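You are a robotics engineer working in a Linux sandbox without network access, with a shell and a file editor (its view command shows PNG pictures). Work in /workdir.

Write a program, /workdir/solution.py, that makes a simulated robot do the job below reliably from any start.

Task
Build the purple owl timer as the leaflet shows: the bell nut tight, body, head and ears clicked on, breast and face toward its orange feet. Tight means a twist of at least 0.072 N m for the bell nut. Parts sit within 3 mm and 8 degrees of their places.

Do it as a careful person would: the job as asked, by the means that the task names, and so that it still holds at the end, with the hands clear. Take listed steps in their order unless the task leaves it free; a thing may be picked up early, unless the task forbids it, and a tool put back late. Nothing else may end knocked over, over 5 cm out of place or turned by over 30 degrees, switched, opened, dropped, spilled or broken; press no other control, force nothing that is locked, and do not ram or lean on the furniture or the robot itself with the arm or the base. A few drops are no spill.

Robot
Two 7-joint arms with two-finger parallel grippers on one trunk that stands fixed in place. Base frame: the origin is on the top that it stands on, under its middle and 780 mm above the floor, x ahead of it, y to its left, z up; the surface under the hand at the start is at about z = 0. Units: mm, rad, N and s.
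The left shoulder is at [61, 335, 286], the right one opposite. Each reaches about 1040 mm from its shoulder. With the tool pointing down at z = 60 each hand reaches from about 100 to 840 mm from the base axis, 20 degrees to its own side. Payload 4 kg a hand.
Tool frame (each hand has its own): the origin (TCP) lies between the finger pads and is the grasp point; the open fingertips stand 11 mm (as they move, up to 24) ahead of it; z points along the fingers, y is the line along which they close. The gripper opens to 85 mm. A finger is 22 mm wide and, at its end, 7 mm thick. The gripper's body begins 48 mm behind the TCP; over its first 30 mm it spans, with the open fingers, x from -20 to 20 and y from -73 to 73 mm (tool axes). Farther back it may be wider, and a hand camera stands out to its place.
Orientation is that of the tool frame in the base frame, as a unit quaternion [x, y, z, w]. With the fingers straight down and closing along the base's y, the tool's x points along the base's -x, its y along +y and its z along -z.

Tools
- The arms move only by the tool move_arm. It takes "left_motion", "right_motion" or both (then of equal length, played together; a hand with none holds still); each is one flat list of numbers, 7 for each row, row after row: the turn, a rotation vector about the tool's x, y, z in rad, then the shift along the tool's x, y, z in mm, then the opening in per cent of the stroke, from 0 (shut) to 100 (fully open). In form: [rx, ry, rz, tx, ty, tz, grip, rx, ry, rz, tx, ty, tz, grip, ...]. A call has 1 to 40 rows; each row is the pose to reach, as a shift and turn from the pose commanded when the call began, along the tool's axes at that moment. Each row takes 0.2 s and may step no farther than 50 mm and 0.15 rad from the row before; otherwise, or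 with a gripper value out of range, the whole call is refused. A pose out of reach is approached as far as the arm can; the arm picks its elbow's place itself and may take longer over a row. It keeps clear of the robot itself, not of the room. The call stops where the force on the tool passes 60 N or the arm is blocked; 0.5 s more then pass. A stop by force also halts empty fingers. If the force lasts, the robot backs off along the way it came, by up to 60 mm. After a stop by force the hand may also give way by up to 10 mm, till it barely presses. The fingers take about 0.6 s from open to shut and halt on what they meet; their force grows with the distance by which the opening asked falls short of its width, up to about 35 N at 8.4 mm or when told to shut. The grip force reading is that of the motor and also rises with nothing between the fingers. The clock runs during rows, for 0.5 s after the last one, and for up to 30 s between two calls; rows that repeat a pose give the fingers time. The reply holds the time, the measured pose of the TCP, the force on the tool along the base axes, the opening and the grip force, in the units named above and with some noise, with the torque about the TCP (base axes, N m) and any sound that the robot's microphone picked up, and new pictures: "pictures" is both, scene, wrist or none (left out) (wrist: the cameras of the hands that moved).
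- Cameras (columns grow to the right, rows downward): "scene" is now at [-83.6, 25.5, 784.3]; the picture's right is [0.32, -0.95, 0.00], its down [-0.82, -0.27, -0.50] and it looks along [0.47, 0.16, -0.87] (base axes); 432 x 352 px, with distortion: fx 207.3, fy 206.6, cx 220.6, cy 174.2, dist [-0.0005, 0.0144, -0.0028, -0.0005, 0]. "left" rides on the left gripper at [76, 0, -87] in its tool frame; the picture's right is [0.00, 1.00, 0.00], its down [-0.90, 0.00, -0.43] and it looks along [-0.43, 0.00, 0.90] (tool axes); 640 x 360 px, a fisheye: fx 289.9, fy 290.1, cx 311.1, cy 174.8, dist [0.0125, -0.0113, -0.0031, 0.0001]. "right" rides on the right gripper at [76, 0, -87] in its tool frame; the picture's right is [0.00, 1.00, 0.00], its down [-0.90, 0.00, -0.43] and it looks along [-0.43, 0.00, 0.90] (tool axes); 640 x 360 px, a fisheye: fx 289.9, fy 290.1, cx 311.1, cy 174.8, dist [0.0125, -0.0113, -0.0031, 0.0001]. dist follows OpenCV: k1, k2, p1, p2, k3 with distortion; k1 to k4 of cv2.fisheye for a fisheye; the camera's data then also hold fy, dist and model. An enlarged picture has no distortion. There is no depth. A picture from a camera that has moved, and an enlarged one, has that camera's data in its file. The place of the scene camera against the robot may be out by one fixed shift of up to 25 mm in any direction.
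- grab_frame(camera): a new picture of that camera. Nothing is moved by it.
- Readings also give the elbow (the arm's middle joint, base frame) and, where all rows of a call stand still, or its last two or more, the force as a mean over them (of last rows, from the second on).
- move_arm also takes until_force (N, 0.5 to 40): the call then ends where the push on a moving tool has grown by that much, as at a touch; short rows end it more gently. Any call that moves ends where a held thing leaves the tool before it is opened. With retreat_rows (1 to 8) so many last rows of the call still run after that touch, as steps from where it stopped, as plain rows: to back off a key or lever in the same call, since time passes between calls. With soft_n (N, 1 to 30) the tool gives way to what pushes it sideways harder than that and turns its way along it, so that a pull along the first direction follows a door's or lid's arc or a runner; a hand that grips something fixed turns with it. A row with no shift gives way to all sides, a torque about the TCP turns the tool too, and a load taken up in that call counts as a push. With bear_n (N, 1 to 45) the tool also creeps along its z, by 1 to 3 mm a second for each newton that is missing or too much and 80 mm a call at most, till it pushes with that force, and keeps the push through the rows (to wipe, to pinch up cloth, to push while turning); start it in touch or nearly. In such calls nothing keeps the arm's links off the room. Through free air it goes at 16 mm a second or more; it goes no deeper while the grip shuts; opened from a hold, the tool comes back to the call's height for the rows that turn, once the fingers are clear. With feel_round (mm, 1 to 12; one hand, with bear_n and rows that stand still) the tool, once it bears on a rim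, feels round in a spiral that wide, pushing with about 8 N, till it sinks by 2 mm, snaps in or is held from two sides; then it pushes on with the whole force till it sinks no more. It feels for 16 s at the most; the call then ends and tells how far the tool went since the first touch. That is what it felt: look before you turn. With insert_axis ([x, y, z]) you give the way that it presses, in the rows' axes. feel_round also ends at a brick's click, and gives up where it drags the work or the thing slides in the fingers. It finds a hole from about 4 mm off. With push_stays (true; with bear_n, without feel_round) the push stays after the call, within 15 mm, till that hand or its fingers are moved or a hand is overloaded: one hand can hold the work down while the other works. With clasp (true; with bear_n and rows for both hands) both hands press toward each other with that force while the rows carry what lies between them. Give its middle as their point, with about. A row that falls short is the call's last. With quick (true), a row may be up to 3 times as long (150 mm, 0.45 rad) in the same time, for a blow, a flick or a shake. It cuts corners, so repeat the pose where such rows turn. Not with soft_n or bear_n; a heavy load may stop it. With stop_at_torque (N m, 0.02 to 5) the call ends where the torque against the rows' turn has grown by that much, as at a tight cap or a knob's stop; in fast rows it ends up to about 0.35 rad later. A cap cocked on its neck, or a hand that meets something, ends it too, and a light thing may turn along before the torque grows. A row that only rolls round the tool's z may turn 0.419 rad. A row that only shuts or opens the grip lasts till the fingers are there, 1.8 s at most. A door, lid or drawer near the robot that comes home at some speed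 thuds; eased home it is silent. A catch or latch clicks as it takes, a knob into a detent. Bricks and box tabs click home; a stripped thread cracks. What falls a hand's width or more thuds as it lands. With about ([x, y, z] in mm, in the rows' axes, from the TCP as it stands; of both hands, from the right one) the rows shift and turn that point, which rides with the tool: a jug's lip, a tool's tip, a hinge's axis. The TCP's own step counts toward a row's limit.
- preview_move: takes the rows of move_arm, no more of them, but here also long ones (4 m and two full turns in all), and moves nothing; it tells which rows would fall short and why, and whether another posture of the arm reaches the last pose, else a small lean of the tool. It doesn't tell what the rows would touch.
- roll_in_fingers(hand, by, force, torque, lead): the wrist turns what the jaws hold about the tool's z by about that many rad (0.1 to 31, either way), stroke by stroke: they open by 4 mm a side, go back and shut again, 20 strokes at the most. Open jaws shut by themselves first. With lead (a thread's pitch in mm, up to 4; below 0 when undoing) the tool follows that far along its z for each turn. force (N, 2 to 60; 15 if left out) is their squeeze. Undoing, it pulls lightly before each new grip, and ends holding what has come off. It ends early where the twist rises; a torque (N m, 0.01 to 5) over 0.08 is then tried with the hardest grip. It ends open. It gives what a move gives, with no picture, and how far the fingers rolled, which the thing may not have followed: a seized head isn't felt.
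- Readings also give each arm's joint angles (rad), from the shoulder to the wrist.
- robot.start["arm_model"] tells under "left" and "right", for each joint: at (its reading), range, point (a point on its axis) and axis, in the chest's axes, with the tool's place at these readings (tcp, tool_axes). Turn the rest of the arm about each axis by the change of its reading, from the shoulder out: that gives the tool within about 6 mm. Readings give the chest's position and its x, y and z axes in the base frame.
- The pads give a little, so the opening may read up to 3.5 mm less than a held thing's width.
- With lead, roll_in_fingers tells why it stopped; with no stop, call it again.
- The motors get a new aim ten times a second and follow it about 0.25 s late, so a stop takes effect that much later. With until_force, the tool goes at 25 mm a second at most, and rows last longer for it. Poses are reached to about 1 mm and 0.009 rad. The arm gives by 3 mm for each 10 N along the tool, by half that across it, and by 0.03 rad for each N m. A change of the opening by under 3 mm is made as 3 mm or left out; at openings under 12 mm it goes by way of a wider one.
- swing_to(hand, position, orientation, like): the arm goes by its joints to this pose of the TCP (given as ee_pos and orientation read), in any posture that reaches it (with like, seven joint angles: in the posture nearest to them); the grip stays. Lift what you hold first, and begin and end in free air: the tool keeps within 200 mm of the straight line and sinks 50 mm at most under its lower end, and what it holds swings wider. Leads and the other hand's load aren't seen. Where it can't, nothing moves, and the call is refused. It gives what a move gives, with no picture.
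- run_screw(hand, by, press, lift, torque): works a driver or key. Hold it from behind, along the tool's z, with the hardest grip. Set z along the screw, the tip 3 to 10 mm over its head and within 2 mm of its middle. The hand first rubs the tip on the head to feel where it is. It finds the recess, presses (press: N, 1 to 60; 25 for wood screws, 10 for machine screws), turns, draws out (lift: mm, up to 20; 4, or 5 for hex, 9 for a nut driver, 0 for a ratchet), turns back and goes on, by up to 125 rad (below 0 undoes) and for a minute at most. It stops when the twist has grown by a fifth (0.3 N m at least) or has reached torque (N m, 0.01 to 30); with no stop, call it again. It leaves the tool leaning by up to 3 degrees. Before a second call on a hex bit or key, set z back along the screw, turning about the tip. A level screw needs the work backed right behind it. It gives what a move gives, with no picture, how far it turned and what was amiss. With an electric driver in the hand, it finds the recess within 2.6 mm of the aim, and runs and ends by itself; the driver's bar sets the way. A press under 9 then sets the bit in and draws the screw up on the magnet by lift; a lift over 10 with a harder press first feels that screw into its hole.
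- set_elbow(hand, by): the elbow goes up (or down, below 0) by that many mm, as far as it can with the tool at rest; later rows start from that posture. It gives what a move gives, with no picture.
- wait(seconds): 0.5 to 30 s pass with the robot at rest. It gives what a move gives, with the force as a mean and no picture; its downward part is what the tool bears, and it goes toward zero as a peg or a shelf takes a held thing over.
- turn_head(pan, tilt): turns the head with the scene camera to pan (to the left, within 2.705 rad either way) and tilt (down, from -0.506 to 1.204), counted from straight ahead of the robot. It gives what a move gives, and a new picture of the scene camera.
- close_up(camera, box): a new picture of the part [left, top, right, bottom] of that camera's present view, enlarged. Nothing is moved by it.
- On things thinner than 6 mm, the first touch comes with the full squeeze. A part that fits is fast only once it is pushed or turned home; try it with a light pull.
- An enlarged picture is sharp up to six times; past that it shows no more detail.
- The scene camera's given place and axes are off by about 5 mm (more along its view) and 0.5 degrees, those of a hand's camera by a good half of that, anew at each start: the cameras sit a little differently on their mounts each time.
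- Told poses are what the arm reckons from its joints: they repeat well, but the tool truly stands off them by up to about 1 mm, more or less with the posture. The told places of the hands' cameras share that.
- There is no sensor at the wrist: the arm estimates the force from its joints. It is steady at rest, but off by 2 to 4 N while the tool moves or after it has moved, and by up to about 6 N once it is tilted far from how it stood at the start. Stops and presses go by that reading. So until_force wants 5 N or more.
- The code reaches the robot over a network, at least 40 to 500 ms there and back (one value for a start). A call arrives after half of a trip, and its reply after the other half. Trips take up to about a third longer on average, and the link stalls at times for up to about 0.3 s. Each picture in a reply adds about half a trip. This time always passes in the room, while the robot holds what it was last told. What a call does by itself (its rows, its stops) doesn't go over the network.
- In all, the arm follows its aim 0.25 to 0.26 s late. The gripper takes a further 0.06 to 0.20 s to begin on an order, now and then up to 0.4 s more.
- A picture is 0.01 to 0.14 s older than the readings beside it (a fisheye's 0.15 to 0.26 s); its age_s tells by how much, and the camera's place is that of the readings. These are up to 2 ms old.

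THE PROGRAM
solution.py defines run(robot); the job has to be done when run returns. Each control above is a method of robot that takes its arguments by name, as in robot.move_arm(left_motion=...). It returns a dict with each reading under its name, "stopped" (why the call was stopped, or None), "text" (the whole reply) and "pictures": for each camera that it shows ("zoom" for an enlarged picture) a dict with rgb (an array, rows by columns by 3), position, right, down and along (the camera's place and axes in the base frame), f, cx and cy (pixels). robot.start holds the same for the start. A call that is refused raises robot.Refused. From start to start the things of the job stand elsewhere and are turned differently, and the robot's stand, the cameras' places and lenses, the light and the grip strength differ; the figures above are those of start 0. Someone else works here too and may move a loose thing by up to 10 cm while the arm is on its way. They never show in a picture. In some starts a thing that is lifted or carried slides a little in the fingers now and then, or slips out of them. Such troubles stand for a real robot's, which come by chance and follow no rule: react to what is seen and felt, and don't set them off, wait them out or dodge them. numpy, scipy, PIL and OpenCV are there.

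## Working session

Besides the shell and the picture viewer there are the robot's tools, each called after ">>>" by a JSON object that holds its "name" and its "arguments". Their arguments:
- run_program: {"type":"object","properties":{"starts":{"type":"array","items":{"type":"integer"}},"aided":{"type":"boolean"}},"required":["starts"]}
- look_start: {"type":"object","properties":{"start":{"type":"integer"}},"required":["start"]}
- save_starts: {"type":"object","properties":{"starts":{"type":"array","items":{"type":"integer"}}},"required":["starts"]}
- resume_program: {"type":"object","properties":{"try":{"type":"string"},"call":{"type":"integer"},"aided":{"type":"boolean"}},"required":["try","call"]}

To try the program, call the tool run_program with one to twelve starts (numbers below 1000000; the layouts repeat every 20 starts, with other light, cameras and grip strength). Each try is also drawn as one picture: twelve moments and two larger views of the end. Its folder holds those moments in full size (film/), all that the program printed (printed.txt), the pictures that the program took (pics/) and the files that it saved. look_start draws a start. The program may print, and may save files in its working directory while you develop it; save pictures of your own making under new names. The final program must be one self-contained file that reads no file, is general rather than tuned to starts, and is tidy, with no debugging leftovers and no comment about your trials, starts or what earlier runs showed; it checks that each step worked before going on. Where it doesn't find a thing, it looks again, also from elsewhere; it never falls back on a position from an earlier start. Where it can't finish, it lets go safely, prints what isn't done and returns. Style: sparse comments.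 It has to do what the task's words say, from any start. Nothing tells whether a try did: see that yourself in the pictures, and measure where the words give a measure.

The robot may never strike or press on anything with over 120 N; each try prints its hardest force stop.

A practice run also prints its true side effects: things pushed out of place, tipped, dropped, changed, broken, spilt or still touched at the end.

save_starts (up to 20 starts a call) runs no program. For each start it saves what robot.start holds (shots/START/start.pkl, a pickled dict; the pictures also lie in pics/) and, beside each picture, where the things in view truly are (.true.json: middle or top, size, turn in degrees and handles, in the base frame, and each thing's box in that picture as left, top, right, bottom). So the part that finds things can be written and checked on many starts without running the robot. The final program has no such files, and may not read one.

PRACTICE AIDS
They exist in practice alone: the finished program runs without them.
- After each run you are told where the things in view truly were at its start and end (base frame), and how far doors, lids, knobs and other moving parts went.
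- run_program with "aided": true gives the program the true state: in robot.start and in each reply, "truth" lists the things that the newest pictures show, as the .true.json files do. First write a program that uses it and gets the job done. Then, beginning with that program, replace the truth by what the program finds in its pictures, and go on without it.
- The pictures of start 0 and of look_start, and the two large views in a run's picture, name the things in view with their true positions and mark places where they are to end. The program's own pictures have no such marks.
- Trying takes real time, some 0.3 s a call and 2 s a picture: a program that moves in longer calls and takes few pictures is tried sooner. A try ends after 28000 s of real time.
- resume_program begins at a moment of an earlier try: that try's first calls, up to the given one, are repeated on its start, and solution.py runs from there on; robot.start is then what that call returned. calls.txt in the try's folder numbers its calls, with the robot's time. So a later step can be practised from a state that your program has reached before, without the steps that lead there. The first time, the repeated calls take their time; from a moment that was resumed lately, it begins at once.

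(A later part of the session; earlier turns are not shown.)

```bash
cd /workdir; cat src/c_hand.py src/d_parts.py
```

```text
# ---------------------------------------------------------------- the hands

PARKS = {"left": (260, 670, 330), "right": (330, -430, 400)}
WRIST, NEAREST, FARTHEST = 310.0, 243.0, 735.0
PALM = [(-25, 25, 0, 45, -78, -48), (-45, 45, 0, 45, -200, -78), (45, 100, 0, 40, -125, -66),
        (-60, 60, 0, 60, -370, -200)]


def tool_at(spot):
    """The tool's pose for a spot: x, y, z, yaw, and tilt about the line along which the fingers close."""
    (c, cos), (s, sin) = np.cos(spot[3:]), np.sin(spot[3:])
    return np.array([[-c * cos, -s, -c * sin, spot[0]], [-s * cos, c, -s * sin, spot[1]],
                     [sin, 0, -cos, spot[2]], [0, 0, 0, 1]])


def spot_of(tool, near):
    """The spot for a tool pose, with its yaw within half a turn of near."""
    return np.r_[tool[:3, 3], near + wrap(yaw_of(tool) - near), np.arctan2(tool[2, 0], -tool[2, 2])]


def above(spot, height):
    return spot + (0, 0, height, 0, 0)


def path(last, stops, pace, turn):
    spots = []
    for stop in stops:
        steps = max(norm(stop[:3] - last[:3]) / pace, norm(stop[3:] - last[3:]) / turn, 1)
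        spots += list(np.linspace(last, stop, int(np.ceil(steps)) + 1)[1:])
        last = stop
    return spots


@functools.cache
def hand_cloud(width):
    """Points on the hand's outside, in the tool's frame."""
    points = []
    for box in finger_boxes(width) + PALM:
        ranges = np.reshape(box, (3, 2))
        grid = np.array(list(itertools.product(*[np.linspace(a, b, 2 + int((b - a) / 16)) for a, b in ranges])))
        points.append(grid[((grid == ranges[:, 0]) | (grid == ranges[:, 1])).any(1)])
    points = np.concatenate(points)
    return np.vstack([points, points * (1, -1, 1)])


def clearance(tool, width, points):
    """The least distance, up to 8 mm, from the hand to these points."""
    boxes = np.reshape(finger_boxes(width) + PALM, (-1, 3, 2))
    q = apply(inv(tool), points)
    q = q[q[:, 2] < 33, None]
    q[..., 1] = abs(q[..., 1])
    gaps = np.maximum(np.maximum(boxes[..., 0] - q, q - boxes[..., 1]), 0)
    return np.sqrt((gaps ** 2).sum(2).min(initial=64))


class Hand:
    def __init__(self, robot, side):
        self.robot, self.side, self.reply = robot, side, robot.start
        model = robot.start["arm_model"][side]
        self.shoulder = np.array(robot.start["chest position"]) + (*model["point"][0][:2], 0)
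        self.swivel_sense, self.roll_sense = np.sign(np.array(model["axis"])[[0, 6], 2])
        self.opening = min(self.width, 85)
        self.lens = robot.start["pictures"][side]
        self.told = self.mount = inv(self.tool) @ camera_of(self.lens)
        self.calibrated, self.sounds = False, []
        self.resync()

    def reading(self, name):
        return np.array(self.reply[f"{self.side}_{name}"], float)

    @property
    def tool(self):
        return pose(self.reading("ee_pos"), Rotation.from_quat(self.reading("orientation")).as_rotvec())

    @property
    def width(self):
        return float(self.reading("width"))

    @property
    def load(self):
        return self.reading("ft_force")[2]

    def easy_yaw(self, point):
        """The yaw that puts the last joint in the middle of its range."""
        return np.arctan2(*(point[:2] - self.shoulder[:2])[::-1]) - np.pi

    def resync(self):
        self.aim = self.tool
        self.spot = spot_of(self.aim, self.easy_yaw(self.aim[:3, 3]) + self.roll_sense * self.reading("joint angles")[6])

    def eased(self, spot):
        """The same pose, with the yaw that this hand would take it at."""
        easy = self.easy_yaw(spot)
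        return np.r_[spot[:3], easy + wrap(spot[3] - easy), spot[4]]

    def strain(self, spot):
        """How near the arm comes to its limits at this spot: 0 at ease, 1 or more out of reach."""
        wrist = apply(tool_at(spot), -WRIST * Z)
        span = norm(wrist - self.shoulder)
        roll = abs(spot[3] - self.easy_yaw(wrist))
        return max(0, (NEAREST + 34 - span) / 30, (span - FARTHEST + 34) / 30, (roll - 1.9) / 0.8,
                   (200 - norm(wrist[:2])) / 90)

    def weigh(self, options):
        """The costs of these options with this arm's strain added, and their spots as it would take them."""
        spots = np.array([self.eased(option.spot) for option in options])
        strains = np.array([max(self.strain(spot), self.strain(above(spot, 60))) for spot in spots])
        return np.where(strains < 1, 4 * strains, np.inf) + [option.cost for option in options], spots

    def motion(self, spots):
        rows, turn = [], np.zeros(3)
        for spot in spots:
            step = inv(self.aim) @ tool_at(spot)
            short = turn_of(step)
            turn = min(short, short - 2 * np.pi * unit(short), key=lambda w: norm(w - turn))
            rows += [*turn, *step[:3, 3], self.opening / 0.85]
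        return {f"{self.side}_motion": [float(v) for v in rows]}

    def reaches(self, *stops):
        try:
            return "short" not in self.robot.preview_move(**self.motion(path(self.spot, stops, 150, 0.6)[:40]))["text"]
        except self.robot.Refused:
            return False

    def move(self, *stops, opening=None, pace=45, rest=1, **options):
        """Goes straight from stop to stop. Returns whether it got to the last one."""
        if opening is not None:
            self.opening = min(opening, 85)
        spots = path(self.spot, stops or [self.spot], pace, 0.13)
        spots += spots[-1:] * rest
        while spots:
            count = 40 if np.ptp([self.spot, *spots], axis=0)[3:].sum() < 2.9 else 22
            some, spots = spots[:count], spots[count:]
            self.reply = self.robot.move_arm(**self.motion(some), pictures="none", **options)
            self.sounds += re.findall("snap|click|pop", str(self.reply.get("heard")))
            if self.reply["stopped"]:
                trail = np.linspace([self.spot, *some[:-1]], some, 20).reshape(-1, 5)
                some = [trail[np.argmin(norm(trail[:, :3] - self.reading("ee_pos"), axis=1))]]
            self.spot, self.aim = some[-1], tool_at(some[-1])
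            error = inv(self.aim) @ self.tool
            if norm(error[:3, 3]) > 1.5 or norm(turn_of(error)) > 0.015:
                self.resync()
            if self.opening == 0 and "left the tool" in str(self.reply["stopped"]):
                raise Trouble("it slipped out of the fingers")
            if self.reply["stopped"] or norm(error[:3, 3]) > 4:
                return False
        return True

    def go(self, *stops, **options):
        """A move through free air."""
        if not self.move(*stops, **options):
            if self.reply["stopped"] or norm(self.spot[:2] - stops[-1][:2]) > 15 or not self.move(stops[-1], **options):
                raise Trouble(f"the {self.side} arm fell short")

    def lower(self, spot, force=8, pace=2.5):
        """Goes down to spot till something firm is in the way. Returns the height that is left."""
        for _ in range(4):
            height = self.spot[2]
            if self.move(spot, pace=pace, until_force=force) or self.spot[2] > height - 1 or self.spot[2] < spot[2] + 3:
                break
        return self.reading("ee_pos")[2] - spot[2]

    def shut(self):
        self.move(opening=0, rest=2)
        return self.width

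    def park(self):
        """Goes up and aside, and takes the posture with the elbow on top."""
        place = np.array(PARKS[self.side], float)
        self.move(above(self.spot, max(0, 280 - self.spot[2])), rest=0)
        self.move(np.r_[place, self.spot[3], 0], rest=0)
        yaw = self.easy_yaw(place)
        quaternion = Rotation.from_matrix(tool_at(np.r_[place, yaw, 0])[:3, :3]).as_quat()
        with contextlib.suppress(self.robot.Refused):
            self.reply = self.robot.swing_to(hand=self.side, position=place.tolist(), orientation=quaternion.tolist(),
                                             like=[self.swivel_sense * (yaw + np.pi), 0.2, 0, 1.6, 0, 1.35, 0])
        self.resync()

    def calibrate(self):
        """Finds how the camera really sits on the hand, from where it shows the fingers."""
        self.move(opening=60, rest=3)
        view, fingers = self.look(apply(self.tool, 5 * Z), 44), finger_shape(self.width)
        view.blockers, fingers.prisms = [], []
        seen, score = fit([view], fingers, [view.tool], (9, 9, 13, 0, 0, 0), (4, 4, 6, 0.005, 0.005, 0.005),
                          frame=view.camera, step=0.8, tries=6)
        if score > 0.66:
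            self.mount, self.calibrated = inv(seen) @ view.camera, True

    def look(self, point, radius):
        """An enlarged view of the ball around point."""
        q = apply(inv(self.tool @ self.mount), point)
        half = np.clip(self.lens["f"] * radius / norm(q), 54, 175)
        middle = (self.lens["cx"], self.lens["cy"]) + self.lens["f"] * np.arctan2(norm(q[:2]), q[2]) * unit(q[:2])
        middle = np.clip(middle, half, np.array(self.lens["rgb"].shape[1::-1]) - half)
        box = [int(v) for v in (*(middle - half), *(middle + half))]
        picture = self.robot.close_up(camera=self.side, box=box)["pictures"]["zoom"]
        tool = camera_of(picture) @ inv(self.told)
        return View(picture, tool @ self.mount, tool, self.width, point, radius)


# ---------------------------------------------------------------- the parts

def across(*degrees):
    return np.radians([half + d for half in (0, 180) for d in degrees])


ANY_YAW = across(*range(0, 180, 6))
HALF_TURN = pose(turn=np.pi * Z)
STEEPEST = np.radians(61)
DOUBTFUL, CLEAR = 0.3, 0.42


class Grip(NamedTuple):
    """The pads meet the part's axis at height, aside of their middle and back from their tips, at an angle to it."""
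    width: float
    height: float
    angle: float
    aside: float
    back: float
    yaws: np.ndarray

    def suits(self, T):
        return abs(abs(self.angle) - lean_of(T)) < STEEPEST

    def spots(self, T):
        axis = T[:3, 2]
        lying = np.hypot(*axis[:2]) > 0.2
        for yaw in np.arctan2(axis[1], axis[0]) + across(0) if lying else yaw_of(T) + self.yaws:
            lean = np.arctan2(axis @ (np.cos(yaw), np.sin(yaw), 0), axis[2])
            spot = np.r_[apply(T, self.height * Z), yaw, wrap(self.angle + lean)]
            spot[:3] = apply(tool_at(spot), (-self.aside, 0, self.back - fingertip(self.width)))
            yield spot


class Part:
    """top and side: width and height of the grip when it stands and when it lies; yaws: its grips, if it has a front.

    drops: heights over the seat to let go at; slack: how far over its seat it may come to rest before it is fastened."""

    def __init__(self, name, shape, colour, parent=None, seat=(0, 0, 0), top=(0, 0), side=None, yaws=None,
                 drops=(0,), slack=0, snaps=False, leans=(0, 100, 180), underside=None):
        self.name, self.shape, self.colour, self.parent, self.seat = name, shape, colour, parent, pose(seat)
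        self.top, self.side, self.yaws, self.drops, self.slack, self.snaps = top, side, yaws, drops, slack, snaps
        self.radius, self.height = norm(shape.cloud[:, :2], axis=1).max(), shape.cloud[:, 2].max()
        self.middle, self.size = self.height / 2 * Z, np.hypot(self.radius, self.height / 2)
        self.round, self.flat, self.threaded = yaws is None, name == "wing", name == "bell nut"
        self.leans, self.underside, self.flip = leans, underside or colour, pose(2 * self.middle, np.pi * X)
        self.pose, self.fitted, self.snapped = None, parent is None, False

    @property
    def place(self):
        return self.parent.pose @ self.seat

    @property
    def cloud(self):
        return apply(self.pose, self.shape.cloud)

    def shows(self, T):
        return self.underside if lean_of(T) > 2.3 else self.colour

    def resting(self, yaw, lean, level):
        """Its pose, with its middle over the origin, when it leans so on that level."""
        T = pose(turn=yaw * Z) @ pose(turn=lean * X) @ pose(-self.middle)
        return pose((level - apply(T, self.shape.cloud)[:, 2].min()) * Z) @ T

    def grips(self, target):
        """The ways to hold it on its way to target, each with a cost."""
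        grips, final = [], np.allclose(target, self.place)
        if lean_of(self.pose) < 0.3 and lean_of(target) < 0.3:
            (width, height), yaws = self.top, ANY_YAW if self.round else self.yaws
            grips += [(12 * abs(tilt) + (tilt < 0), Grip(width, height + 4 + 9 * np.sin(abs(tilt)), tilt, 0, 4, yaws))
                      for tilt in ([0] if self.threaded and final else np.radians(range(-24, 25, 6)))]
        if not (grips and final):
            yaws, backs = (across(90), (0, 1.5)) if self.flat else (across(*range(0, 180, 30)), (2.5, 4.5, 7))
            grips += [(6 / (back + 1) + abs(aside) / 7 + 4 * bool(grips), Grip(*self.side, angle, aside, back, yaws))
                      for angle in np.radians(range(-180, 180, 10)) for aside in (-7, 0, 7) for back in backs]
        return [(cost, grip) for cost, grip in grips if grip.suits(self.pose) and grip.suits(target)]


def leaflet():
    """The base, then the other parts in the order in which they go on."""
    grey, brass, purple = (0.02, 0.03), (0.25, 0.85), (0.32, -0.45)
    base = Part("base", base_shape(), grey, yaws=across(0), leans=(0,))
    body = Part("body", body_shape(), purple, base, (0, 0, 16), (54, 52), (54, 55.5), ANY_YAW,
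                slack=4.5, snaps=True, leans=(0, 30, 90, 110, 180))
    head = Part("head", head_shape(), purple, body, (0, 0, 54), (56, 12), (56, 21), across(0),
                slack=3, snaps=True, leans=(0, 30, 95, 170))
    gears = [Part(f"{name} gear", sleeve_shape(6, 13, 2.2, 3.15, teeth), colour, base, (*PINS[name], PLATE),
                  (12, 4.5), (2 * teeth - 1, 2), drops=(5, 10, 13), slack=16, leans=(0, 98, 109, 180))
             for name, teeth, colour in (("white", 8.5, grey), ("red", 7.5, (0.78, 0.15)), ("gold", 9.5, brass))]
    return [
        base, *gears,
        Part("spring barrel", sleeve_shape(11, 13, 3.4, 4.3, 12.5), (-0.05, -0.1), base, (0, 0, PLATE), (22, 6), (24, 3),
             drops=(9, 12), slack=16, underside=brass),
        Part("bridge", bridge_shape(), brass, base, (0, 0, 35), (17, 4.5), (17, 8), across(-10, -5, 0, 5, 10),
             slack=4.5, leans=(0, 30, 100, 180)),
        Part("bell", bell_shape(), grey, base, (0, 0, 39.6), (42, 1.3), (42, 3), slack=7,
             leans=(0, 30, 70, 180)),
        Part("bell nut", sleeve_shape(8.8, 11, 3.2, 4.1), brass, base, (0, 0, 49.6), (17.6, 2), (17.6, 5.5),
             slack=8, leans=(0, 90)),
        body,
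        *[Part("wing", wing_shape(), (0.25, -0.2), body, (0, y, 16), (6, 34), (26, 22), across(0),
               slack=6, leans=(0, 90, 60))
          for y in (44.6, -44.6)],
        head,
        *[Part("ear", ear_shape(), (0.57, 0.77), head, (0, y, 38), (13.8, 1.5), (13.8, 4),
               slack=6, snaps=True, leans=(0, 90, 115))
          for y in (13.5, -13.5)]]


def judge(view, part, T):
    """How well the part's edges and colour at T agree with the view, 0 to 1."""
    hues = view.hues(apply(T, part.shape.cloud * (0.75, 0.75, 1)))
    if len(hues) < 0.4 * len(part.shape.cloud):
        return 0.0
    return match(view, part.shape, T) * np.sqrt(np.percentile(likeness(hues, part.shows(T)), 70))


def detect(view, part, level, lean=0, most=None):
    """(score, pose) for the likeliest patches of the view, as the part leaning by so many degrees on this level."""
    turns = np.radians(range(0, 360, 15))
    rests = [part.resting(yaw, np.radians(lean), level) for yaw in (turns[:1] if part.round and lean % 180 == 0 else turns)]
    step, span = 0.7 + part.size / 25, 4 + 0.4 * part.size
    spread = (9, 9, 3, 0.2, 0.2, 0.3) if lean else (9, 9, 0, 0, 0, 0.3 * (not part.round))
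    girth = (0.4 if part.flat and not lean else 0.8) * part.size
    seeds = view.patches(part.shows(rests[0]), girth * view.scale(pose(view.point)))
    middles = view.on_level(seeds, apply(rests[0], part.middle)[2])
    near = (abs(middles - view.point)[:, :2].max(1) < 0.85 * view.radius) & ~view.blocked(middles)
    blockers, found = view.blockers, []
    for middle in middles[near][:most or (4 if lean else 16 if part.round else 6)]:
        guesses = [pose(middle * (1, 1, 0)) @ T for T in rests]
        view.blockers = blockers[:1]
        T, _ = fit([view], part.shape, guesses, (span, span, 0, 0, 0, 0), spread, step=step, tries=min(len(rests) + 2, 5))
        if lean and not (part.round or part.flat):
            T, _ = fit([view], part.shape, [T @ pose(turn=a * Z) for a in turns], (4, 4, 0, 0, 0, 0), spread, step=step)
        view.blockers = blockers
        found.append((judge(view, part, T), T))
    return found


def turned(view, part, T):
    """T with the turn about the part's own axis that the view shows, and its match."""
    return fit([view], part.shape, [T], (0, 0, 0, 0, 0, 0.25), (0.3, 0.3, 0.3, 0, 0, 0.2), frame=T, step=0.3)


def confirm(views, part, T):
    """(score, pose) for a guess from the first view, once the second has told how far off it is."""
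    ray, tip = unit(apply(T, part.middle) - views[0].camera[:3, 3]), 0.1 * (part.parent is not None)
    spread = (9, 9, 9, tip, tip, 0.2 * (lean_of(T) > 0.3 or not part.round))
    T, score = fit(views[::-1], part.shape, [pose(d * ray) @ T for d in np.arange(-50, 50, 2)], (2, 2, 0, 0, 0, 0),
                   spread, step=1)
    if part.shape.pale is not None and score > DOUBTFUL:
        T = max((T @ pose(turn=a * Z) for a in np.radians(range(0, 360, 4))),
                key=lambda turned: sum(match(view, part.shape, turned) for view in views))
        T, _ = fit(views, part.shape, [T], np.zeros(6), spread)
    if part.threaded and T[:3, 2] @ part.pose[:3, 2] < 0:  # its two ends look alike
        T = T @ part.flip
    return np.mean([judge(view, part, T) for view in views]), T


def recognise(views, part):
    """The best (score, pose) for part in two close views. A clear match with it standing comes first."""
    level, found = part.cloud[:, 2].min(), [confirm(views, part, part.pose)]
    for lean in part.leans:
        for pair in (views, views[::-1]):
            found += [confirm(pair, part, T) for _, T in detect(pair[0], part, level, lean, most=3)]
            standing = [(score, T) for score, T in found if score > CLEAR and lean_of(T) < 0.3]
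            if standing:
                return max(standing, key=score_of)
    return max(found, key=score_of)
```

```bash
cd /workdir; cat src/e_bench.py src/f_find.py
```

```text
# ---------------------------------------------------------------- the board, and ways over it

WORK_AREA = (230, -80), (400, 430)
JIG, STRAY = 56, 100


class Option(NamedTuple):
    cost: float
    spot: np.ndarray
    index: int
    drop: float


class Plan(NamedTuple):
    cost: float
    hand: Hand
    grip: Grip
    index: int
    pick: np.ndarray
    put: np.ndarray
    drop: float


class Bench:
    """What is known of the board and the things on it. The field is the part of it that the kit spans."""

    def __init__(self):
        self.parts = leaflet()
        self.base = self.parts[0]
        self.fixtures = np.zeros((0, 3))
        self.board, self.field = 30.0, np.array(WORK_AREA, float)

    def others(self, part):
        return [p for p in self.parts if p is not part and p.pose is not None]

    def obstacles(self, but):
        return np.concatenate([self.fixtures, *[p.cloud for p in self.others(but)]])

    def add_fixtures(self):
        """Notes the jig round the base and the wings' holders."""
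        jig = Shape()
        for k, z in itertools.product((1, -1), (5, 11)):
            for x0, x1, y0, y1 in ((39, 46, 0, 8), (-8, 8, 39, 46), (-51, -34, 19, 26)):
                jig.line(*[(x, k * y, z) for x, y in ((x0, y0), (x1, y0), (x1, y1), (x0, y1), (x0, y0))])
        holder = Shape().line(*[(x, y, 12) for y in (-7, 0, 7) for x in (-11, 11)])
        self.fixtures = np.concatenate([apply(self.base.pose, jig.cloud),
                                        *[apply(p.pose, holder.cloud) for p in self.others(None) if p.flat]])

    def taken(self, part, T):
        """Whether part at T would lie where another part is."""
        middle, cloud = apply(T, part.middle), apply(T, part.shape.cloud)
        for other in self.others(part):
            apart = norm((apply(other.pose, other.middle) - middle)[:2])
            if other.fitted:
                upper = apply(inv(other.pose), cloud[cloud[:, 2] > middle[2]])
                if part.name == other.name and apart < 9 or other.shape.share_inside(upper) > 0.4:
                    return True
            elif apart < 0.8 * other.radius or norm((other.cloud - middle)[:, :2], axis=1).min() < 4:
                return True
        return False

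    def outside(self, points):
        return norm(points[..., :2] - np.clip(points[..., :2], *self.field), axis=-1)

    def overhang(self, points):
        """How far these points would have to rise to be safe from whatever may stand round the field."""
        unseen = np.minimum(20 * np.sqrt(np.maximum(self.outside(points) - 30, 0)), 240)
        return (self.board + unseen - points[:, 2]).max()

    def tiles(self, margin):
        """Places to look at, so as to cover the field and this much more."""
        xs, ys = (np.linspace(a - margin, b + margin, 2 + int((b - a + 2 * margin) / 200)) for a, b in self.field.T)
        return [np.array([x, y]) for k, x in enumerate(xs) for y in ys[::1 if k % 2 else -1]]

    def free_places(self, part):
        """The three barest places in the field."""
        points = self.obstacles(part)[::3, :2]
        grid = np.array(list(itertools.product(*[np.arange(a, b + 1, 10) for a, b in self.field.T])))
        room = np.array([min(norm(points - p, axis=1).min(), part.radius + 45) for p in grid])
        room -= 0.12 * norm(grid - self.field.mean(0), axis=1)
        for _ in range(3):
            best = grid[np.argmax(room)]
            room[norm(grid - best, axis=1) < 60] = -np.inf
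            yield np.r_[best, self.board]

    def heights(self, corner, held):
        """A map, in cells of 4 mm, of the heights to stay over. Someone may move a loose part at any time."""
        heights, points = np.full((600, 600), self.board + (0 if held else 48)), self.obstacles(held)
        np.maximum.at(heights, tuple(np.clip((points[:, :2] - corner) / 4, 0, 599).astype(int).T), points[:, 2])
        heights, (x, y) = ndimage.maximum_filter(heights, 5), np.ogrid[:600, :600]
        for part in self.parts:
            if part is not held and not part.fitted:
                a, b = (x, y) if part.pose is None else (part.pose[:2, 3] - corner) / 4
                within = (x - a) ** 2 + (y - b) ** 2 < ((STRAY + part.radius) / 4) ** 2
                heights = np.maximum(heights, within * (self.board + part.height - 5))
        return heights

    def risk(self, way, part):
        """Grows with the way's length and height, and with the loose things that part passes over."""
        over = sum(norm(way[1:, :2] - p.pose[:2, 3], axis=1) < p.radius + part.radius + 5
                   for p in self.others(part) if not p.fitted)
        return (way[1:, 2] - self.board + 0.06 * part.radius ** 2 * over) @ norm(np.diff(way[:, :2], axis=0), axis=1)

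    def route(self, start, end, part=None, grasp=None, width=None):
        """The stops of a low way between two spots that passes over everything; part is in the hand."""
        corner = np.minimum(start[:2], end[:2]) - 600
        heights = self.heights(corner, part)
        cloud = np.vstack([hand_cloud(round(width)), apply(grasp, part.shape.cloud)] if part else
                          [hand_cloud(opening) for opening in (15, 50, 85)])

        def need(spot):
            q = apply(tool_at(spot), cloud)
            rise = (heights[tuple(((q[:, :2] - corner) / 4).astype(int).T)] - q[:, 2]).max()
            return spot[2] + (rise + 10 if part else max(rise + 20, self.overhang(q)))

        def through(via):
            way = np.array([start, *path(start, [via, end], 16, 0.16)])
            needs = np.array([need(spot) for spot in way])
            needs = np.maximum([max(start[2], needs[0]), *needs[:-1]], [*needs[1:], max(end[2], needs[-1])]).clip(needs)
            way[:, 2] = np.minimum(np.maximum.accumulate(needs), np.maximum.accumulate(needs[::-1])[::-1])
            return way

        middle, side = (start + end) / 2, np.r_[np.cross(Z, unit((end - start)[:3] * (1, 1, 0))), 0, 0]
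        way = through(middle)
        if part:
            vias = [middle + d * side for d in (45, -45, 90, -90, 130, -130)]
            way = min([way, *[through(via) for via in vias if self.outside(via) == 0]], key=lambda w: self.risk(w, part))
        bends = norm(np.diff(way, 2, axis=0), axis=1) > 0.01
        return [way[0], *way[1:-1][bends], way[-1], end]

    def site(self, part, T):
        """T, the level that part rests on there, and the points of what stands round it."""
        level, points = apply(T, part.shape.cloud)[:, 2].min(), self.obstacles(part)
        return T, level, points[(norm(points[:, :2] - T[:2, 3], axis=1) < 200) & (points[:, 2] > level - 3)]

    def options(self, site, grip, opening, drops):
        """The grip's spots that are open to a hand at this site."""
        T, level, points = site
        for index, spot in enumerate(grip.spots(T)):
            if abs(spot[4]) > STEEPEST:
                continue
            outer = apply(tool_at(spot), hand_cloud(round(grip.width)))
            cost, drop = min([(8 / (clearance(tool_at(above(spot, drop)), opening, points) + 0.01) + 0.2 * drop, drop)
                              for drop in drops if outer[:, 2].min() + drop > level - 0.5], default=(np.inf, 0))
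            exposed = max(self.overhang(outer), 0) * (0.02 + 0.15 * (abs(spot[4]) > 0.45))
            cost += exposed + 2 * spot[4] ** 2 - 0.2 * drops[0]
            if cost < 14:
                yield Option(cost, above(spot, drop), index, drop)

    def plans(self, part, targets, drops, hands, busy):
        """The ways to bring part to one of the targets, the best first."""
        plans, upright = [], lean_of(part.pose) < 0.2 and lean_of(targets[0]) < 0.2
        own, start, sites = part.cloud, self.site(part, part.pose), [self.site(part, T) for T in targets]
        for cost, grip in part.grips(targets[0]):
            picks = [pick for pick in self.options(start, grip, grip.width + 12, (0,))
                     if clearance(tool_at(pick.spot), grip.width + 8, own) > 0]
            puts = [put for site in sites if picks for put in self.options(site, grip, grip.width + 5, drops)]
            for hand in hands if puts else ():
                (a, starts), (b, ends) = hand.weigh(picks), hand.weigh(puts)
                turn = abs(ends[:, 3] - starts[:, 3:4])
                total = (a + 0.2 * abs(starts[:, 3] - hand.spot[3]))[:, None] + b + 0.3 * turn + (turn > 0.06)
                plans += [Plan(cost + total[i, j] + (hand is not busy), hand, grip, picks[i].index, starts[i], ends[j],
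                               puts[j].drop) for i, j in zip(*np.nonzero(total < 20))
                          if part.round or not upright or picks[i].index == puts[j].index]
        return sorted(plans, key=lambda plan: plan.cost)


# ---------------------------------------------------------------- finding things

PATIENCE = 3300  # seconds on the robot's clock


class Finder(Bench):
    def __init__(self, robot):
        super().__init__()
        self.robot, self.hands = robot, [Hand(robot, side) for side in ("left", "right")]
        self.hand, self.held, self.grasp = self.hands[0], None, None

    def travel(self, end, opening=None):
        hand = self.hand
        for _ in range(3):
            stops = self.route(hand.spot, end, self.held, self.grasp, hand.width)
            if opening and stops[0][2] > hand.spot[2] + 5:
                hand.move(stops[0], rest=0)
            feel = stops[-2][2] > end[2] + 15
            arrived = hand.move(*stops[:len(stops) - feel], opening=opening, pace=22 if self.held else 45)
            if arrived and (not feel or hand.lower(end, 9, 5) < 3):
                return
            if arrived or hand.reply["stopped"] or norm(hand.reading("ft_force")) > 9:
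                hand.move(above(hand.spot, 30), pace=15)
                raise Trouble(f"the {hand.side} hand met something on its way")
        raise Trouble(f"the {hand.side} arm fell short")

    def use(self, hand):
        """Parks the other arm and makes this one the working hand."""
        if hand is not self.hand:
            self.hand.park()
        self.hand = hand

    def calibrate(self):
        for offset in ((-40, 0), (-40, 80), (-40, -70), (-10, 130), (-70, 40)):
            spot = self.hand.eased(np.r_[apply(self.base.pose, (*offset, 105)), yaw_of(self.base.pose) + np.pi, 0])
            if not self.hand.calibrated and self.hand.reaches(*self.route(self.hand.spot, spot)):
                self.travel(spot, 60)
                self.hand.calibrate()

    def hover(self, point, turn=0.0, along=None, close=False):
        """Brings a hand to point, or as near as one gets safely; or aside of it, to look at it along a line."""
        if self.hand.reply["t"] > PATIENCE:
            raise TimeoutError("it takes too long")
        hands = sorted(self.hands, key=lambda hand: hand is not self.hand)
        for share, hand, rise in itertools.product((0, 0.2, 0.4, 0.6), hands, (0, 50, 100)):
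            place = point + share * (np.array(PARKS[hand.side]) - point) * (1, 1, 0)
            spot = np.r_[place, hand.easy_yaw(place) + turn, 0]
            if along is not None:
                spot[3] += wrap(2 * (along - spot[3])) / 2
                spot[:3] = apply(tool_at(spot), 40 * X)
            spot[2] += max(rise, self.overhang(apply(tool_at(spot), hand_cloud(85))))
            if hand.strain(spot) < 0.6:
                self.use(hand)
                if close:
                    self.calibrate()
                if hand.reaches(*self.route(hand.spot, spot)):
                    return self.travel(spot, 85)
        raise Trouble("no hand gets near enough to look")

    def headroom(self, part):
        tops = [p.cloud[:, 2].max() for p in [part, *self.others(part)] if norm((p.pose - part.pose)[:2, 3]) < 110]
        return max(*tops, self.board + 50) + 40

    def tile(self, place, turn):
        self.hover(np.r_[place, self.board + 245], turn)
        return self.hand.look(np.r_[place, self.board], 130)

    def among(self, view, part):
        """The view, with the other parts in it as things that may hide part."""
        view.blockers[1:] = [(p.shape, p.pose) for p in self.others(part)
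                             if norm(p.pose[:2, 3] - view.point[:2]) < 1.4 * view.radius + p.radius + p.height]
        return view

    def view(self, part, margin):
        return self.among(self.hand.look(apply(part.pose, part.middle), part.size + margin), part)

    def survey(self):
        for hand in self.hands:
            hand.park()
        base = self.base
        for turn, places in [(0, self.tiles(0)), (1.2, self.tiles(80))]:
            self.board, self.field, base.pose = 30, np.array(WORK_AREA, float), None
            views = {self.tile(place, turn): self.hand for place in places}
            seen = [found for view in views for found in detect(view, base, self.board)]
            for score, base.pose in sorted(seen, key=score_of)[:-4:-1]:
                if score > 0.2 and self.inspect(base):
                    self.board = base.pose[2, 3]
                    for view, hand in views.items():
                        view.camera = view.tool @ hand.mount
                    return self.take_stock(views)
        raise Trouble("the base is nowhere to be seen")

    def take_stock(self, views):
        """Places the parts by the clearest matches on the board; large ones first, as bits of them resemble small ones."""
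        wood = min(views, key=lambda view: norm(view.point - self.base.pose[:3, 3])).ground(self.base.pose, JIG + 12)
        for _, group in itertools.groupby(sorted(self.parts[1:], key=lambda p: -p.size), lambda p: max(p.size, 15)):
            group = list(group)
            seen = [(score, T, kind.name) for kind in {p.name: p for p in group}.values() for view in views
                    for score, T in detect(self.among(view, kind), kind, self.board)
                    if score > DOUBTFUL and norm((T - self.base.pose)[:2, 3]) > JIG
                    and norm(view.ground(T, kind.radius + 10) - wood) < 0.13]
            for _, T, name in sorted(seen, key=score_of, reverse=True):
                for part in group:
                    if part.name == name and part.pose is None and not self.taken(part, T):
                        part.pose = T
        places = np.array([p.pose[:2, 3] for p in self.others(None)])
        self.field = np.array([places.min(0), places.max(0)])
        self.add_fixtures()

    def inspect(self, part, margin=25):
        """Takes part's pose from two close views. Returns how well they bear it out."""
        middle, views = apply(part.pose, part.middle), []
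        for turn in (-0.7, 0.7):
            self.hover(np.r_[middle[:2], self.headroom(part)], turn, close=True)
            views.append(self.view(part, margin))
        score, T = recognise(views, part)
        if score < DOUBTFUL or not part.fitted and self.taken(part, T):
            return 0.0
        foot = self.board if abs(T[2, 3] - self.board) < 2 and part is not self.base else T[2, 3]
        part.pose = pose((*T[:2, 3], foot), yaw_of(T) * Z) if lean_of(T) < 0.15 else T
        return score

    def leads(self, part):
        """Poses at which a lost part may be, each with the margin to look round it."""
        last = self.base.pose[:2, 3]
        if part.pose is not None:
            last = part.pose[:2, 3]
            yield part.pose, 25
        for turn, margin in ((0, 0), (1.2, 60)):
            followed = []
            for k, place in enumerate([last, *sorted(self.tiles(margin), key=lambda p: norm(p - last))]):
                part.pose = None
                view = self.among(self.tile(place, turn), part)
                seen = [(score + 0.1 * (lean == 0), T) for lean in part.leans
                        for score, T in detect(view, part, self.board, lean)
                        if score > DOUBTFUL and not self.taken(part, T) and self.outside(T[:3, 3]) < 120]
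                for _, T in sorted(seen, key=score_of, reverse=True)[:4]:
                    if all(norm((T - other)[:2, 3]) > 10 + part.size for other in followed):
                        followed.append(T)
                        yield T, 25
                if k == 0:
                    yield part.place, 45

    def find(self, part):
        """Follows the leads till one is clear, else takes the best. Returns whether there was any."""
        best = (0.0, None)
        for part.pose, margin in self.leads(part):
            best = max(best, (self.inspect(part, margin), part.pose), key=score_of)
            if best[0] > CLEAR:
                break
        part.pose = best[1]
        return part.pose is not None

    def find_owl(self):
        """Looks whether what is built so far has been shifted."""
        anchor = [part for part in self.parts if part.fitted and part.size > 33][-1]
        before = anchor.pose
        score, seen, anchor.pose = self.inspect(anchor, 60), anchor.pose, before
        if score > CLEAR and lean_of(seen) < 0.1 and norm((seen - before)[:2, 3]) > 2:
            yaw = yaw_of(before) + wrap(2 * (yaw_of(seen) - yaw_of(before))) / 2
            self.shift(pose((*seen[:2, 3], before[2, 3]), yaw * Z) @ inv(before))

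    def shift(self, change):
        self.fixtures = apply(change, self.fixtures)
        for part in self.parts:
            if part.fitted:
                part.pose = rigid(change @ part.pose)

    def face(self, part):
        """Settles, from a slanting view of its front or back, which way a standing body or head faces."""
        self.hover(np.r_[part.pose[:2, 3], self.headroom(part)], along=yaw_of(part.pose), close=True)
        vote = faces_front(self.view(part, 10), part.shape, part.pose)
        if abs(vote) < 0.25:
            raise Trouble("its front can't be told from its back")
        part.pose = part.pose if vote > 0 else part.pose @ HALF_TURN

    def measure(self, part, shift):
        """Takes part's place from a close view, if it is there. What is fitted to it goes along."""
        view, turn = self.view(part, shift + 6), 0.12 * (not part.round or lean_of(part.pose) > 0.3)
        span, spread = (0, 0.01) if part.fitted else (turn, 3 * turn)
        seen, score = fit([view], part.shape, [part.pose], (shift, shift, 0, 0, 0, span), (9, 9, 0, 0, 0, spread),
                          step=1 if part.radius > 20 else 0.6)
        if score < DOUBTFUL:
            return False
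        if part.fitted:
            self.shift(seen @ inv(part.pose))
        else:
            part.pose = seen
        return True
```

```bash
cd /workdir; cat src/g_job.py
```

```text
# ---------------------------------------------------------------- the job

class Job(Finder):
    def plan(self, part, targets, drops=(0,)):
        """The best way to one of the targets that an arm can follow, or None. Its hand becomes the working one."""
        plans = self.plans(part, targets, drops, self.hands, self.hand)
        for hand in dict.fromkeys(plan.hand for plan in plans):
            self.use(hand)
            self.calibrate()
            failed = []
            for plan in (plan for plan in plans if plan.hand is hand):
                angles = np.r_[plan.pick[3], plan.put[3], 3 * plan.pick[4]]
                if len(failed) < 25 and all(norm(angles - other) > 0.3 for other in failed):
                    carry = self.route(plan.pick, plan.put, part, inv(tool_at(plan.pick)) @ part.pose, plan.grip.width)
                    if hand.reaches(*self.route(hand.spot, plan.pick), *carry):
                        return plan
                    failed.append(angles)
        return None

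    def rise(self, part):
        """How far the hand has to go up to be clear of part."""
        return part.cloud[:, 2].max() - apply(self.hand.tool, hand_cloud(round(self.hand.width)))[:, 2].min()

    def pick(self, part, plan):
        """Takes part. Returns False if it turns out to face another way than the plan supposed."""
        hand, grip = self.hand, plan.grip
        rise = part.cloud[:, 2].max() - apply(tool_at(plan.pick), hand_cloud(round(grip.width)))[:, 2].min()
        self.travel(above(plan.pick, rise + 22), grip.width + 14)
        if not self.measure(part, 12):
            raise Trouble("it is not where it was")
        spot = list(grip.spots(part.pose))[plan.index]
        spot[3] = plan.pick[3] + wrap(spot[3] - plan.pick[3])
        if abs(spot[3] - plan.pick[3]) > 0.5:
            return False
        hand.go(above(spot, rise + 8), rest=0)
        if hand.lower(spot, 9, 5) > 2.5:
            raise Trouble("the hand met something on its way down")
        if not -4.5 < hand.shut() - grip.width < 3:
            raise Trouble("the fingers missed it")
        self.held, self.grasp, hand.sounds = part, inv(hand.tool) @ part.pose, []
        self.grasp[1, 3] -= apply(self.grasp, grip.height * Z)[1]
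        return True

    def check_grasp(self):
        """Takes from a picture how the held part lies between the fingers."""
        part = self.held
        part.pose = self.hand.tool @ self.grasp
        view = self.view(part, 8)
        seen, score = fit([view], part.shape, [view.tool @ self.grasp], (4, 0, 4, 0, 0.2, 0), (3, 0.4, 3, 0, 0.15, 0),
                          frame=view.tool @ pose(fingertip(view.width) * Z), step=0.6)
        if part.shape.pale is not None:
            seen, score = turned(view, part, seen)
        if score > 0.4:
            self.grasp = inv(view.tool) @ seen

    def let_go(self, spare=5):
        hand, part = self.hand, self.held
        part.pose, self.held = hand.tool @ self.grasp, None
        hand.move(opening=max(hand.width + spare + 1, 13), rest=2)
        hand.move(above(hand.spot, self.rise(part) + 4), pace=8, rest=0)

    def set_down(self, spot):
        self.travel(above(spot, 14))
        self.hand.lower(above(spot, -2), 6)
        self.let_go(20)

    def stages(self, part, attempt):
        """Sets of poses to bring part to, the most helpful first, with the heights to let it go at."""
        yield [pose(turn=yaw_of(self.base.pose) * Z)], (0,)
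        for lean in () if part.flat else (0.35, 0.6):  # from these it tips upright
            yield [part.resting(yaw, lean, 0) for yaw in across(0, 45, 90, 135)], (0,)
        if lean_of(part.pose) > 2:
            yield [part.resting(yaw, 1.7, 0) for yaw in across(0, 45, 90, 135)], (0, 4, 8)
        yield [part.resting(2 * attempt, lean_of(part.pose), 0)], (0, 4)

    def rearrange(self, part, attempt):
        """Brings part to a bare place, and as near to standing as one move allows."""
        for (poses, drops), place in itertools.product(self.stages(part, attempt), self.free_places(part)):
            plan = self.plan(part, [pose(place) @ T for T in poses], drops)
            if plan:
                if self.pick(part, plan):
                    self.set_down(plan.put)
                    if self.inspect(part) == 0:
                        raise Trouble("it did not stay where it was put")
                return
        raise Trouble("no hand can take it")

    def aim(self, target, yaw):
        """The spot that has the held part at target; a round part is held at this yaw."""
        spot = spot_of(target @ inv(self.grasp), yaw)
        if self.held.round:
            spot[3] = yaw
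        spot[:3] = 0
        spot[:3] = target[:3, 3] - apply(tool_at(spot), self.grasp[:3, 3])
        return spot

    def insert(self, part, plan, attempt):
        """Brings the held part down onto its seat, or as near to it as the plan lets it go. Returns that spot."""
        hand, points = self.hand, self.obstacles(part)
        if part.flat and abs(wrap(yaw_of(part.place @ inv(self.grasp)) - plan.put[3])) > np.pi / 2:
            self.grasp = self.grasp @ HALF_TURN
        entry = points[norm(points[:, :2] - part.place[:2, 3], axis=1) < part.radius + 3, 2].max() - part.place[2, 3]
        yaw, tilt = plan.put[3:]
        ahead = np.clip(30 + part.radius / 3 - 100 * tilt, -30, 60) * np.array([np.cos(yaw), np.sin(yaw), 0, 0, 0])
        self.travel(above(plan.put, entry - plan.drop + 20) + ahead)
        part.pose = hand.tool @ self.grasp
        if not self.measure(part.parent, 3) and attempt < 2:
            raise Trouble(f"the {part.parent.name} is not where it was")
        self.travel(above(self.aim(part.place, yaw), entry + 8))
        if abs(plan.grip.angle) > 0.45 or part.shape.pale is not None:
            self.check_grasp()
        for dx, dy in ((0, 0), (1.3, 0), (-1.3, 0), (0, 1.3), (0, -1.3), (2.6, 0), (-2.6, 0)):
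            spot = self.aim(pose(apply(pose(turn=yaw * Z), (dx, dy, 0))) @ part.place, yaw)
            hand.go(above(spot, hand.spot[2] - spot[2]), pace=5)
            left = hand.lower(above(spot, plan.drop - 2)) + plan.drop - 2
            if left < part.slack:
                return spot
            hand.go(above(hand.spot, 8), pace=5)
        raise Trouble("it does not go on")

    def click(self, part):
        """Pushes harder step by step till the held part snaps in, then eases off."""
        hand = self.hand
        for _ in range(10):
            if hand.sounds[-1:] in ([], ["pop"]) and hand.load < 38:
                hand.move(above(hand.spot, -2), pace=1)
        for _ in range(3):
            if hand.load > 6:
                hand.move(above(hand.spot, 0.35 * (hand.load - 3)))
        part.snapped, hand.sounds = part.snapped or bool(set(hand.sounds) - {"pop"}), []
        if not part.snapped:
            raise Trouble("it does not click")

    def screw(self, part, spot):
        hand, tight = self.hand, False
        for _ in range(8):
            if hand.width > part.top[0] + 3:
                hand.opening = hand.width
                hand.go(np.r_[spot[:2], spot[2] + 2.5, hand.spot[3:]], pace=3)
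            by, torque = (0.6, 0.14) if tight else (16, 0.1)
            hand.reply = self.robot.roll_in_fingers(hand=hand.side, by=by, lead=1.0, torque=torque, force=25)
            hand.resync()
            stopped = "twist" in str(hand.reply["stopped"])
            if tight and stopped:
                return
            tight = stopped
        raise Trouble("it does not come tight")

    def check_seat(self, part):
        """Looks whether part sits as it should. One that has been heard or felt home can at worst sit askew."""
        part.pose = part.place
        self.measure(part.parent, 3)
        part.pose = part.place
        view = self.view(part, 14)
        seen, score = fit([view], part.shape, [part.pose], (1, 1, 12, 0, 0, 0),
                          (0.7, 0.7, 9, 0.01, 0.01, 0.05 * (not part.round)))
        if not (part.fitted or score > DOUBTFUL and -5 < seen[2, 3] - part.place[2, 3] < 2.6):
            raise Trouble("it is not on its seat")
        if part.shape.pale is not None:
            seen, score = turned(view, part, seen)
            twist = wrap(yaw_of(seen) - yaw_of(part.pose)) * (score > CLEAR)
            part.pose, part.fitted = part.pose @ pose(turn=twist * Z), abs(twist) < 0.09
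            if not part.fitted:
                raise Trouble("it sits askew")
        part.fitted = True

    def assemble(self, part, attempt):
        fastened = part.snaps or part.threaded
        if part.flat and part.pose[:3, 0] @ part.place[:3, 0] < 0:
            part.pose = part.pose @ HALF_TURN
        error = inv(part.place) @ part.pose
        there = norm(error[:2, 3]) < 2 and error[2, 3] < (part.slack if fastened else 2) and lean_of(error) < 0.1
        if there and not fastened and (part.round or abs(yaw_of(error)) < 0.1):
            part.pose, part.fitted = part.place, True
            return
        standing = lean_of(part.pose) < 0.3
        if standing and part.shape.pale is not None:
            self.face(part)
        plan = self.plan(part, [part.place], part.drops) if standing or part.flat else None
        if plan is None:
            return self.rearrange(part, attempt)
        if not self.pick(part, plan):
            return
        hand = self.hand
        if there and fastened:
            spot = self.aim(part.place, hand.spot[3] if part.round else plan.put[3])
            hand.go(np.r_[hand.spot[:3], spot[3], hand.spot[4]])
        else:
            spot = self.insert(part, plan, attempt)
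            if part.threaded and hand.tool[2, 3] < spot[2] + 2:
                self.grasp = self.grasp @ part.flip
                raise Trouble("it slides over the thread, so it is upside down")
        if part.snaps:
            self.click(part)
        if part.threaded:
            self.screw(part, spot)
        self.let_go()
        if part.snaps and "pop" in hand.sounds:
            raise Trouble("it came off again")
        part.fitted = fastened
        self.travel(above(hand.spot, 22), 70)
        self.check_seat(part)

    def free_hand(self):
        """Sets down what the hand still holds, opens it and lifts it."""
        hand, part = self.hand, self.held
        for place in self.free_places(part) if part else ():
            if self.held and hand.opening == 0 and hand.width > 3:
                part.pose = hand.tool @ self.grasp
                foot = np.r_[apply(part.pose, part.middle)[:2], part.cloud[:, 2].min()]
                with contextlib.suppress(Trouble):
                    self.set_down(hand.spot + np.r_[place - foot, 0, 0])
        if self.held:
            part.pose, self.held = hand.tool @ self.grasp, None
        hand.move(opening=max(hand.width + 6, 20), rest=2)
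        hand.move(above(hand.spot, 40), pace=10, rest=0)
        hand.park()

    def fit_on(self, part):
        """Fits part, looking for it anew after any trouble. Returns whether it is on."""
        lost, troubles = part.pose is None or part.shape.pale is not None, collections.Counter()
        for attempt in range(14):
            try:
                if lost and troubles:
                    self.find_owl()
                if lost and not self.find(part):
                    print(f"The {part.name} is nowhere to be seen.")
                    break
                lost = False
                self.assemble(part, attempt)
            except (Trouble, self.robot.Refused) as trouble:
                print(f"Fitting the {part.name}: {trouble}.")
                self.free_hand()
                lost = True
                troubles[str(trouble)] += 1
            if part.fitted or 4 in troubles.values():
                break
        return part.fitted


def run(robot):
    job = Job(robot)
    try:
        job.survey()
        for part in job.parts[1:]:
            if not job.fit_on(part):
                break
    except (Trouble, TimeoutError, robot.Refused) as trouble:
        print(f"Stopped: {trouble}.")
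    finally:
        with contextlib.suppress(robot.Refused):
            job.free_hand()
    missing = [part.name for part in job.parts if not part.fitted]
    print("Not fitted: " + ", ".join(missing) if missing else "The owl timer is built.")
```

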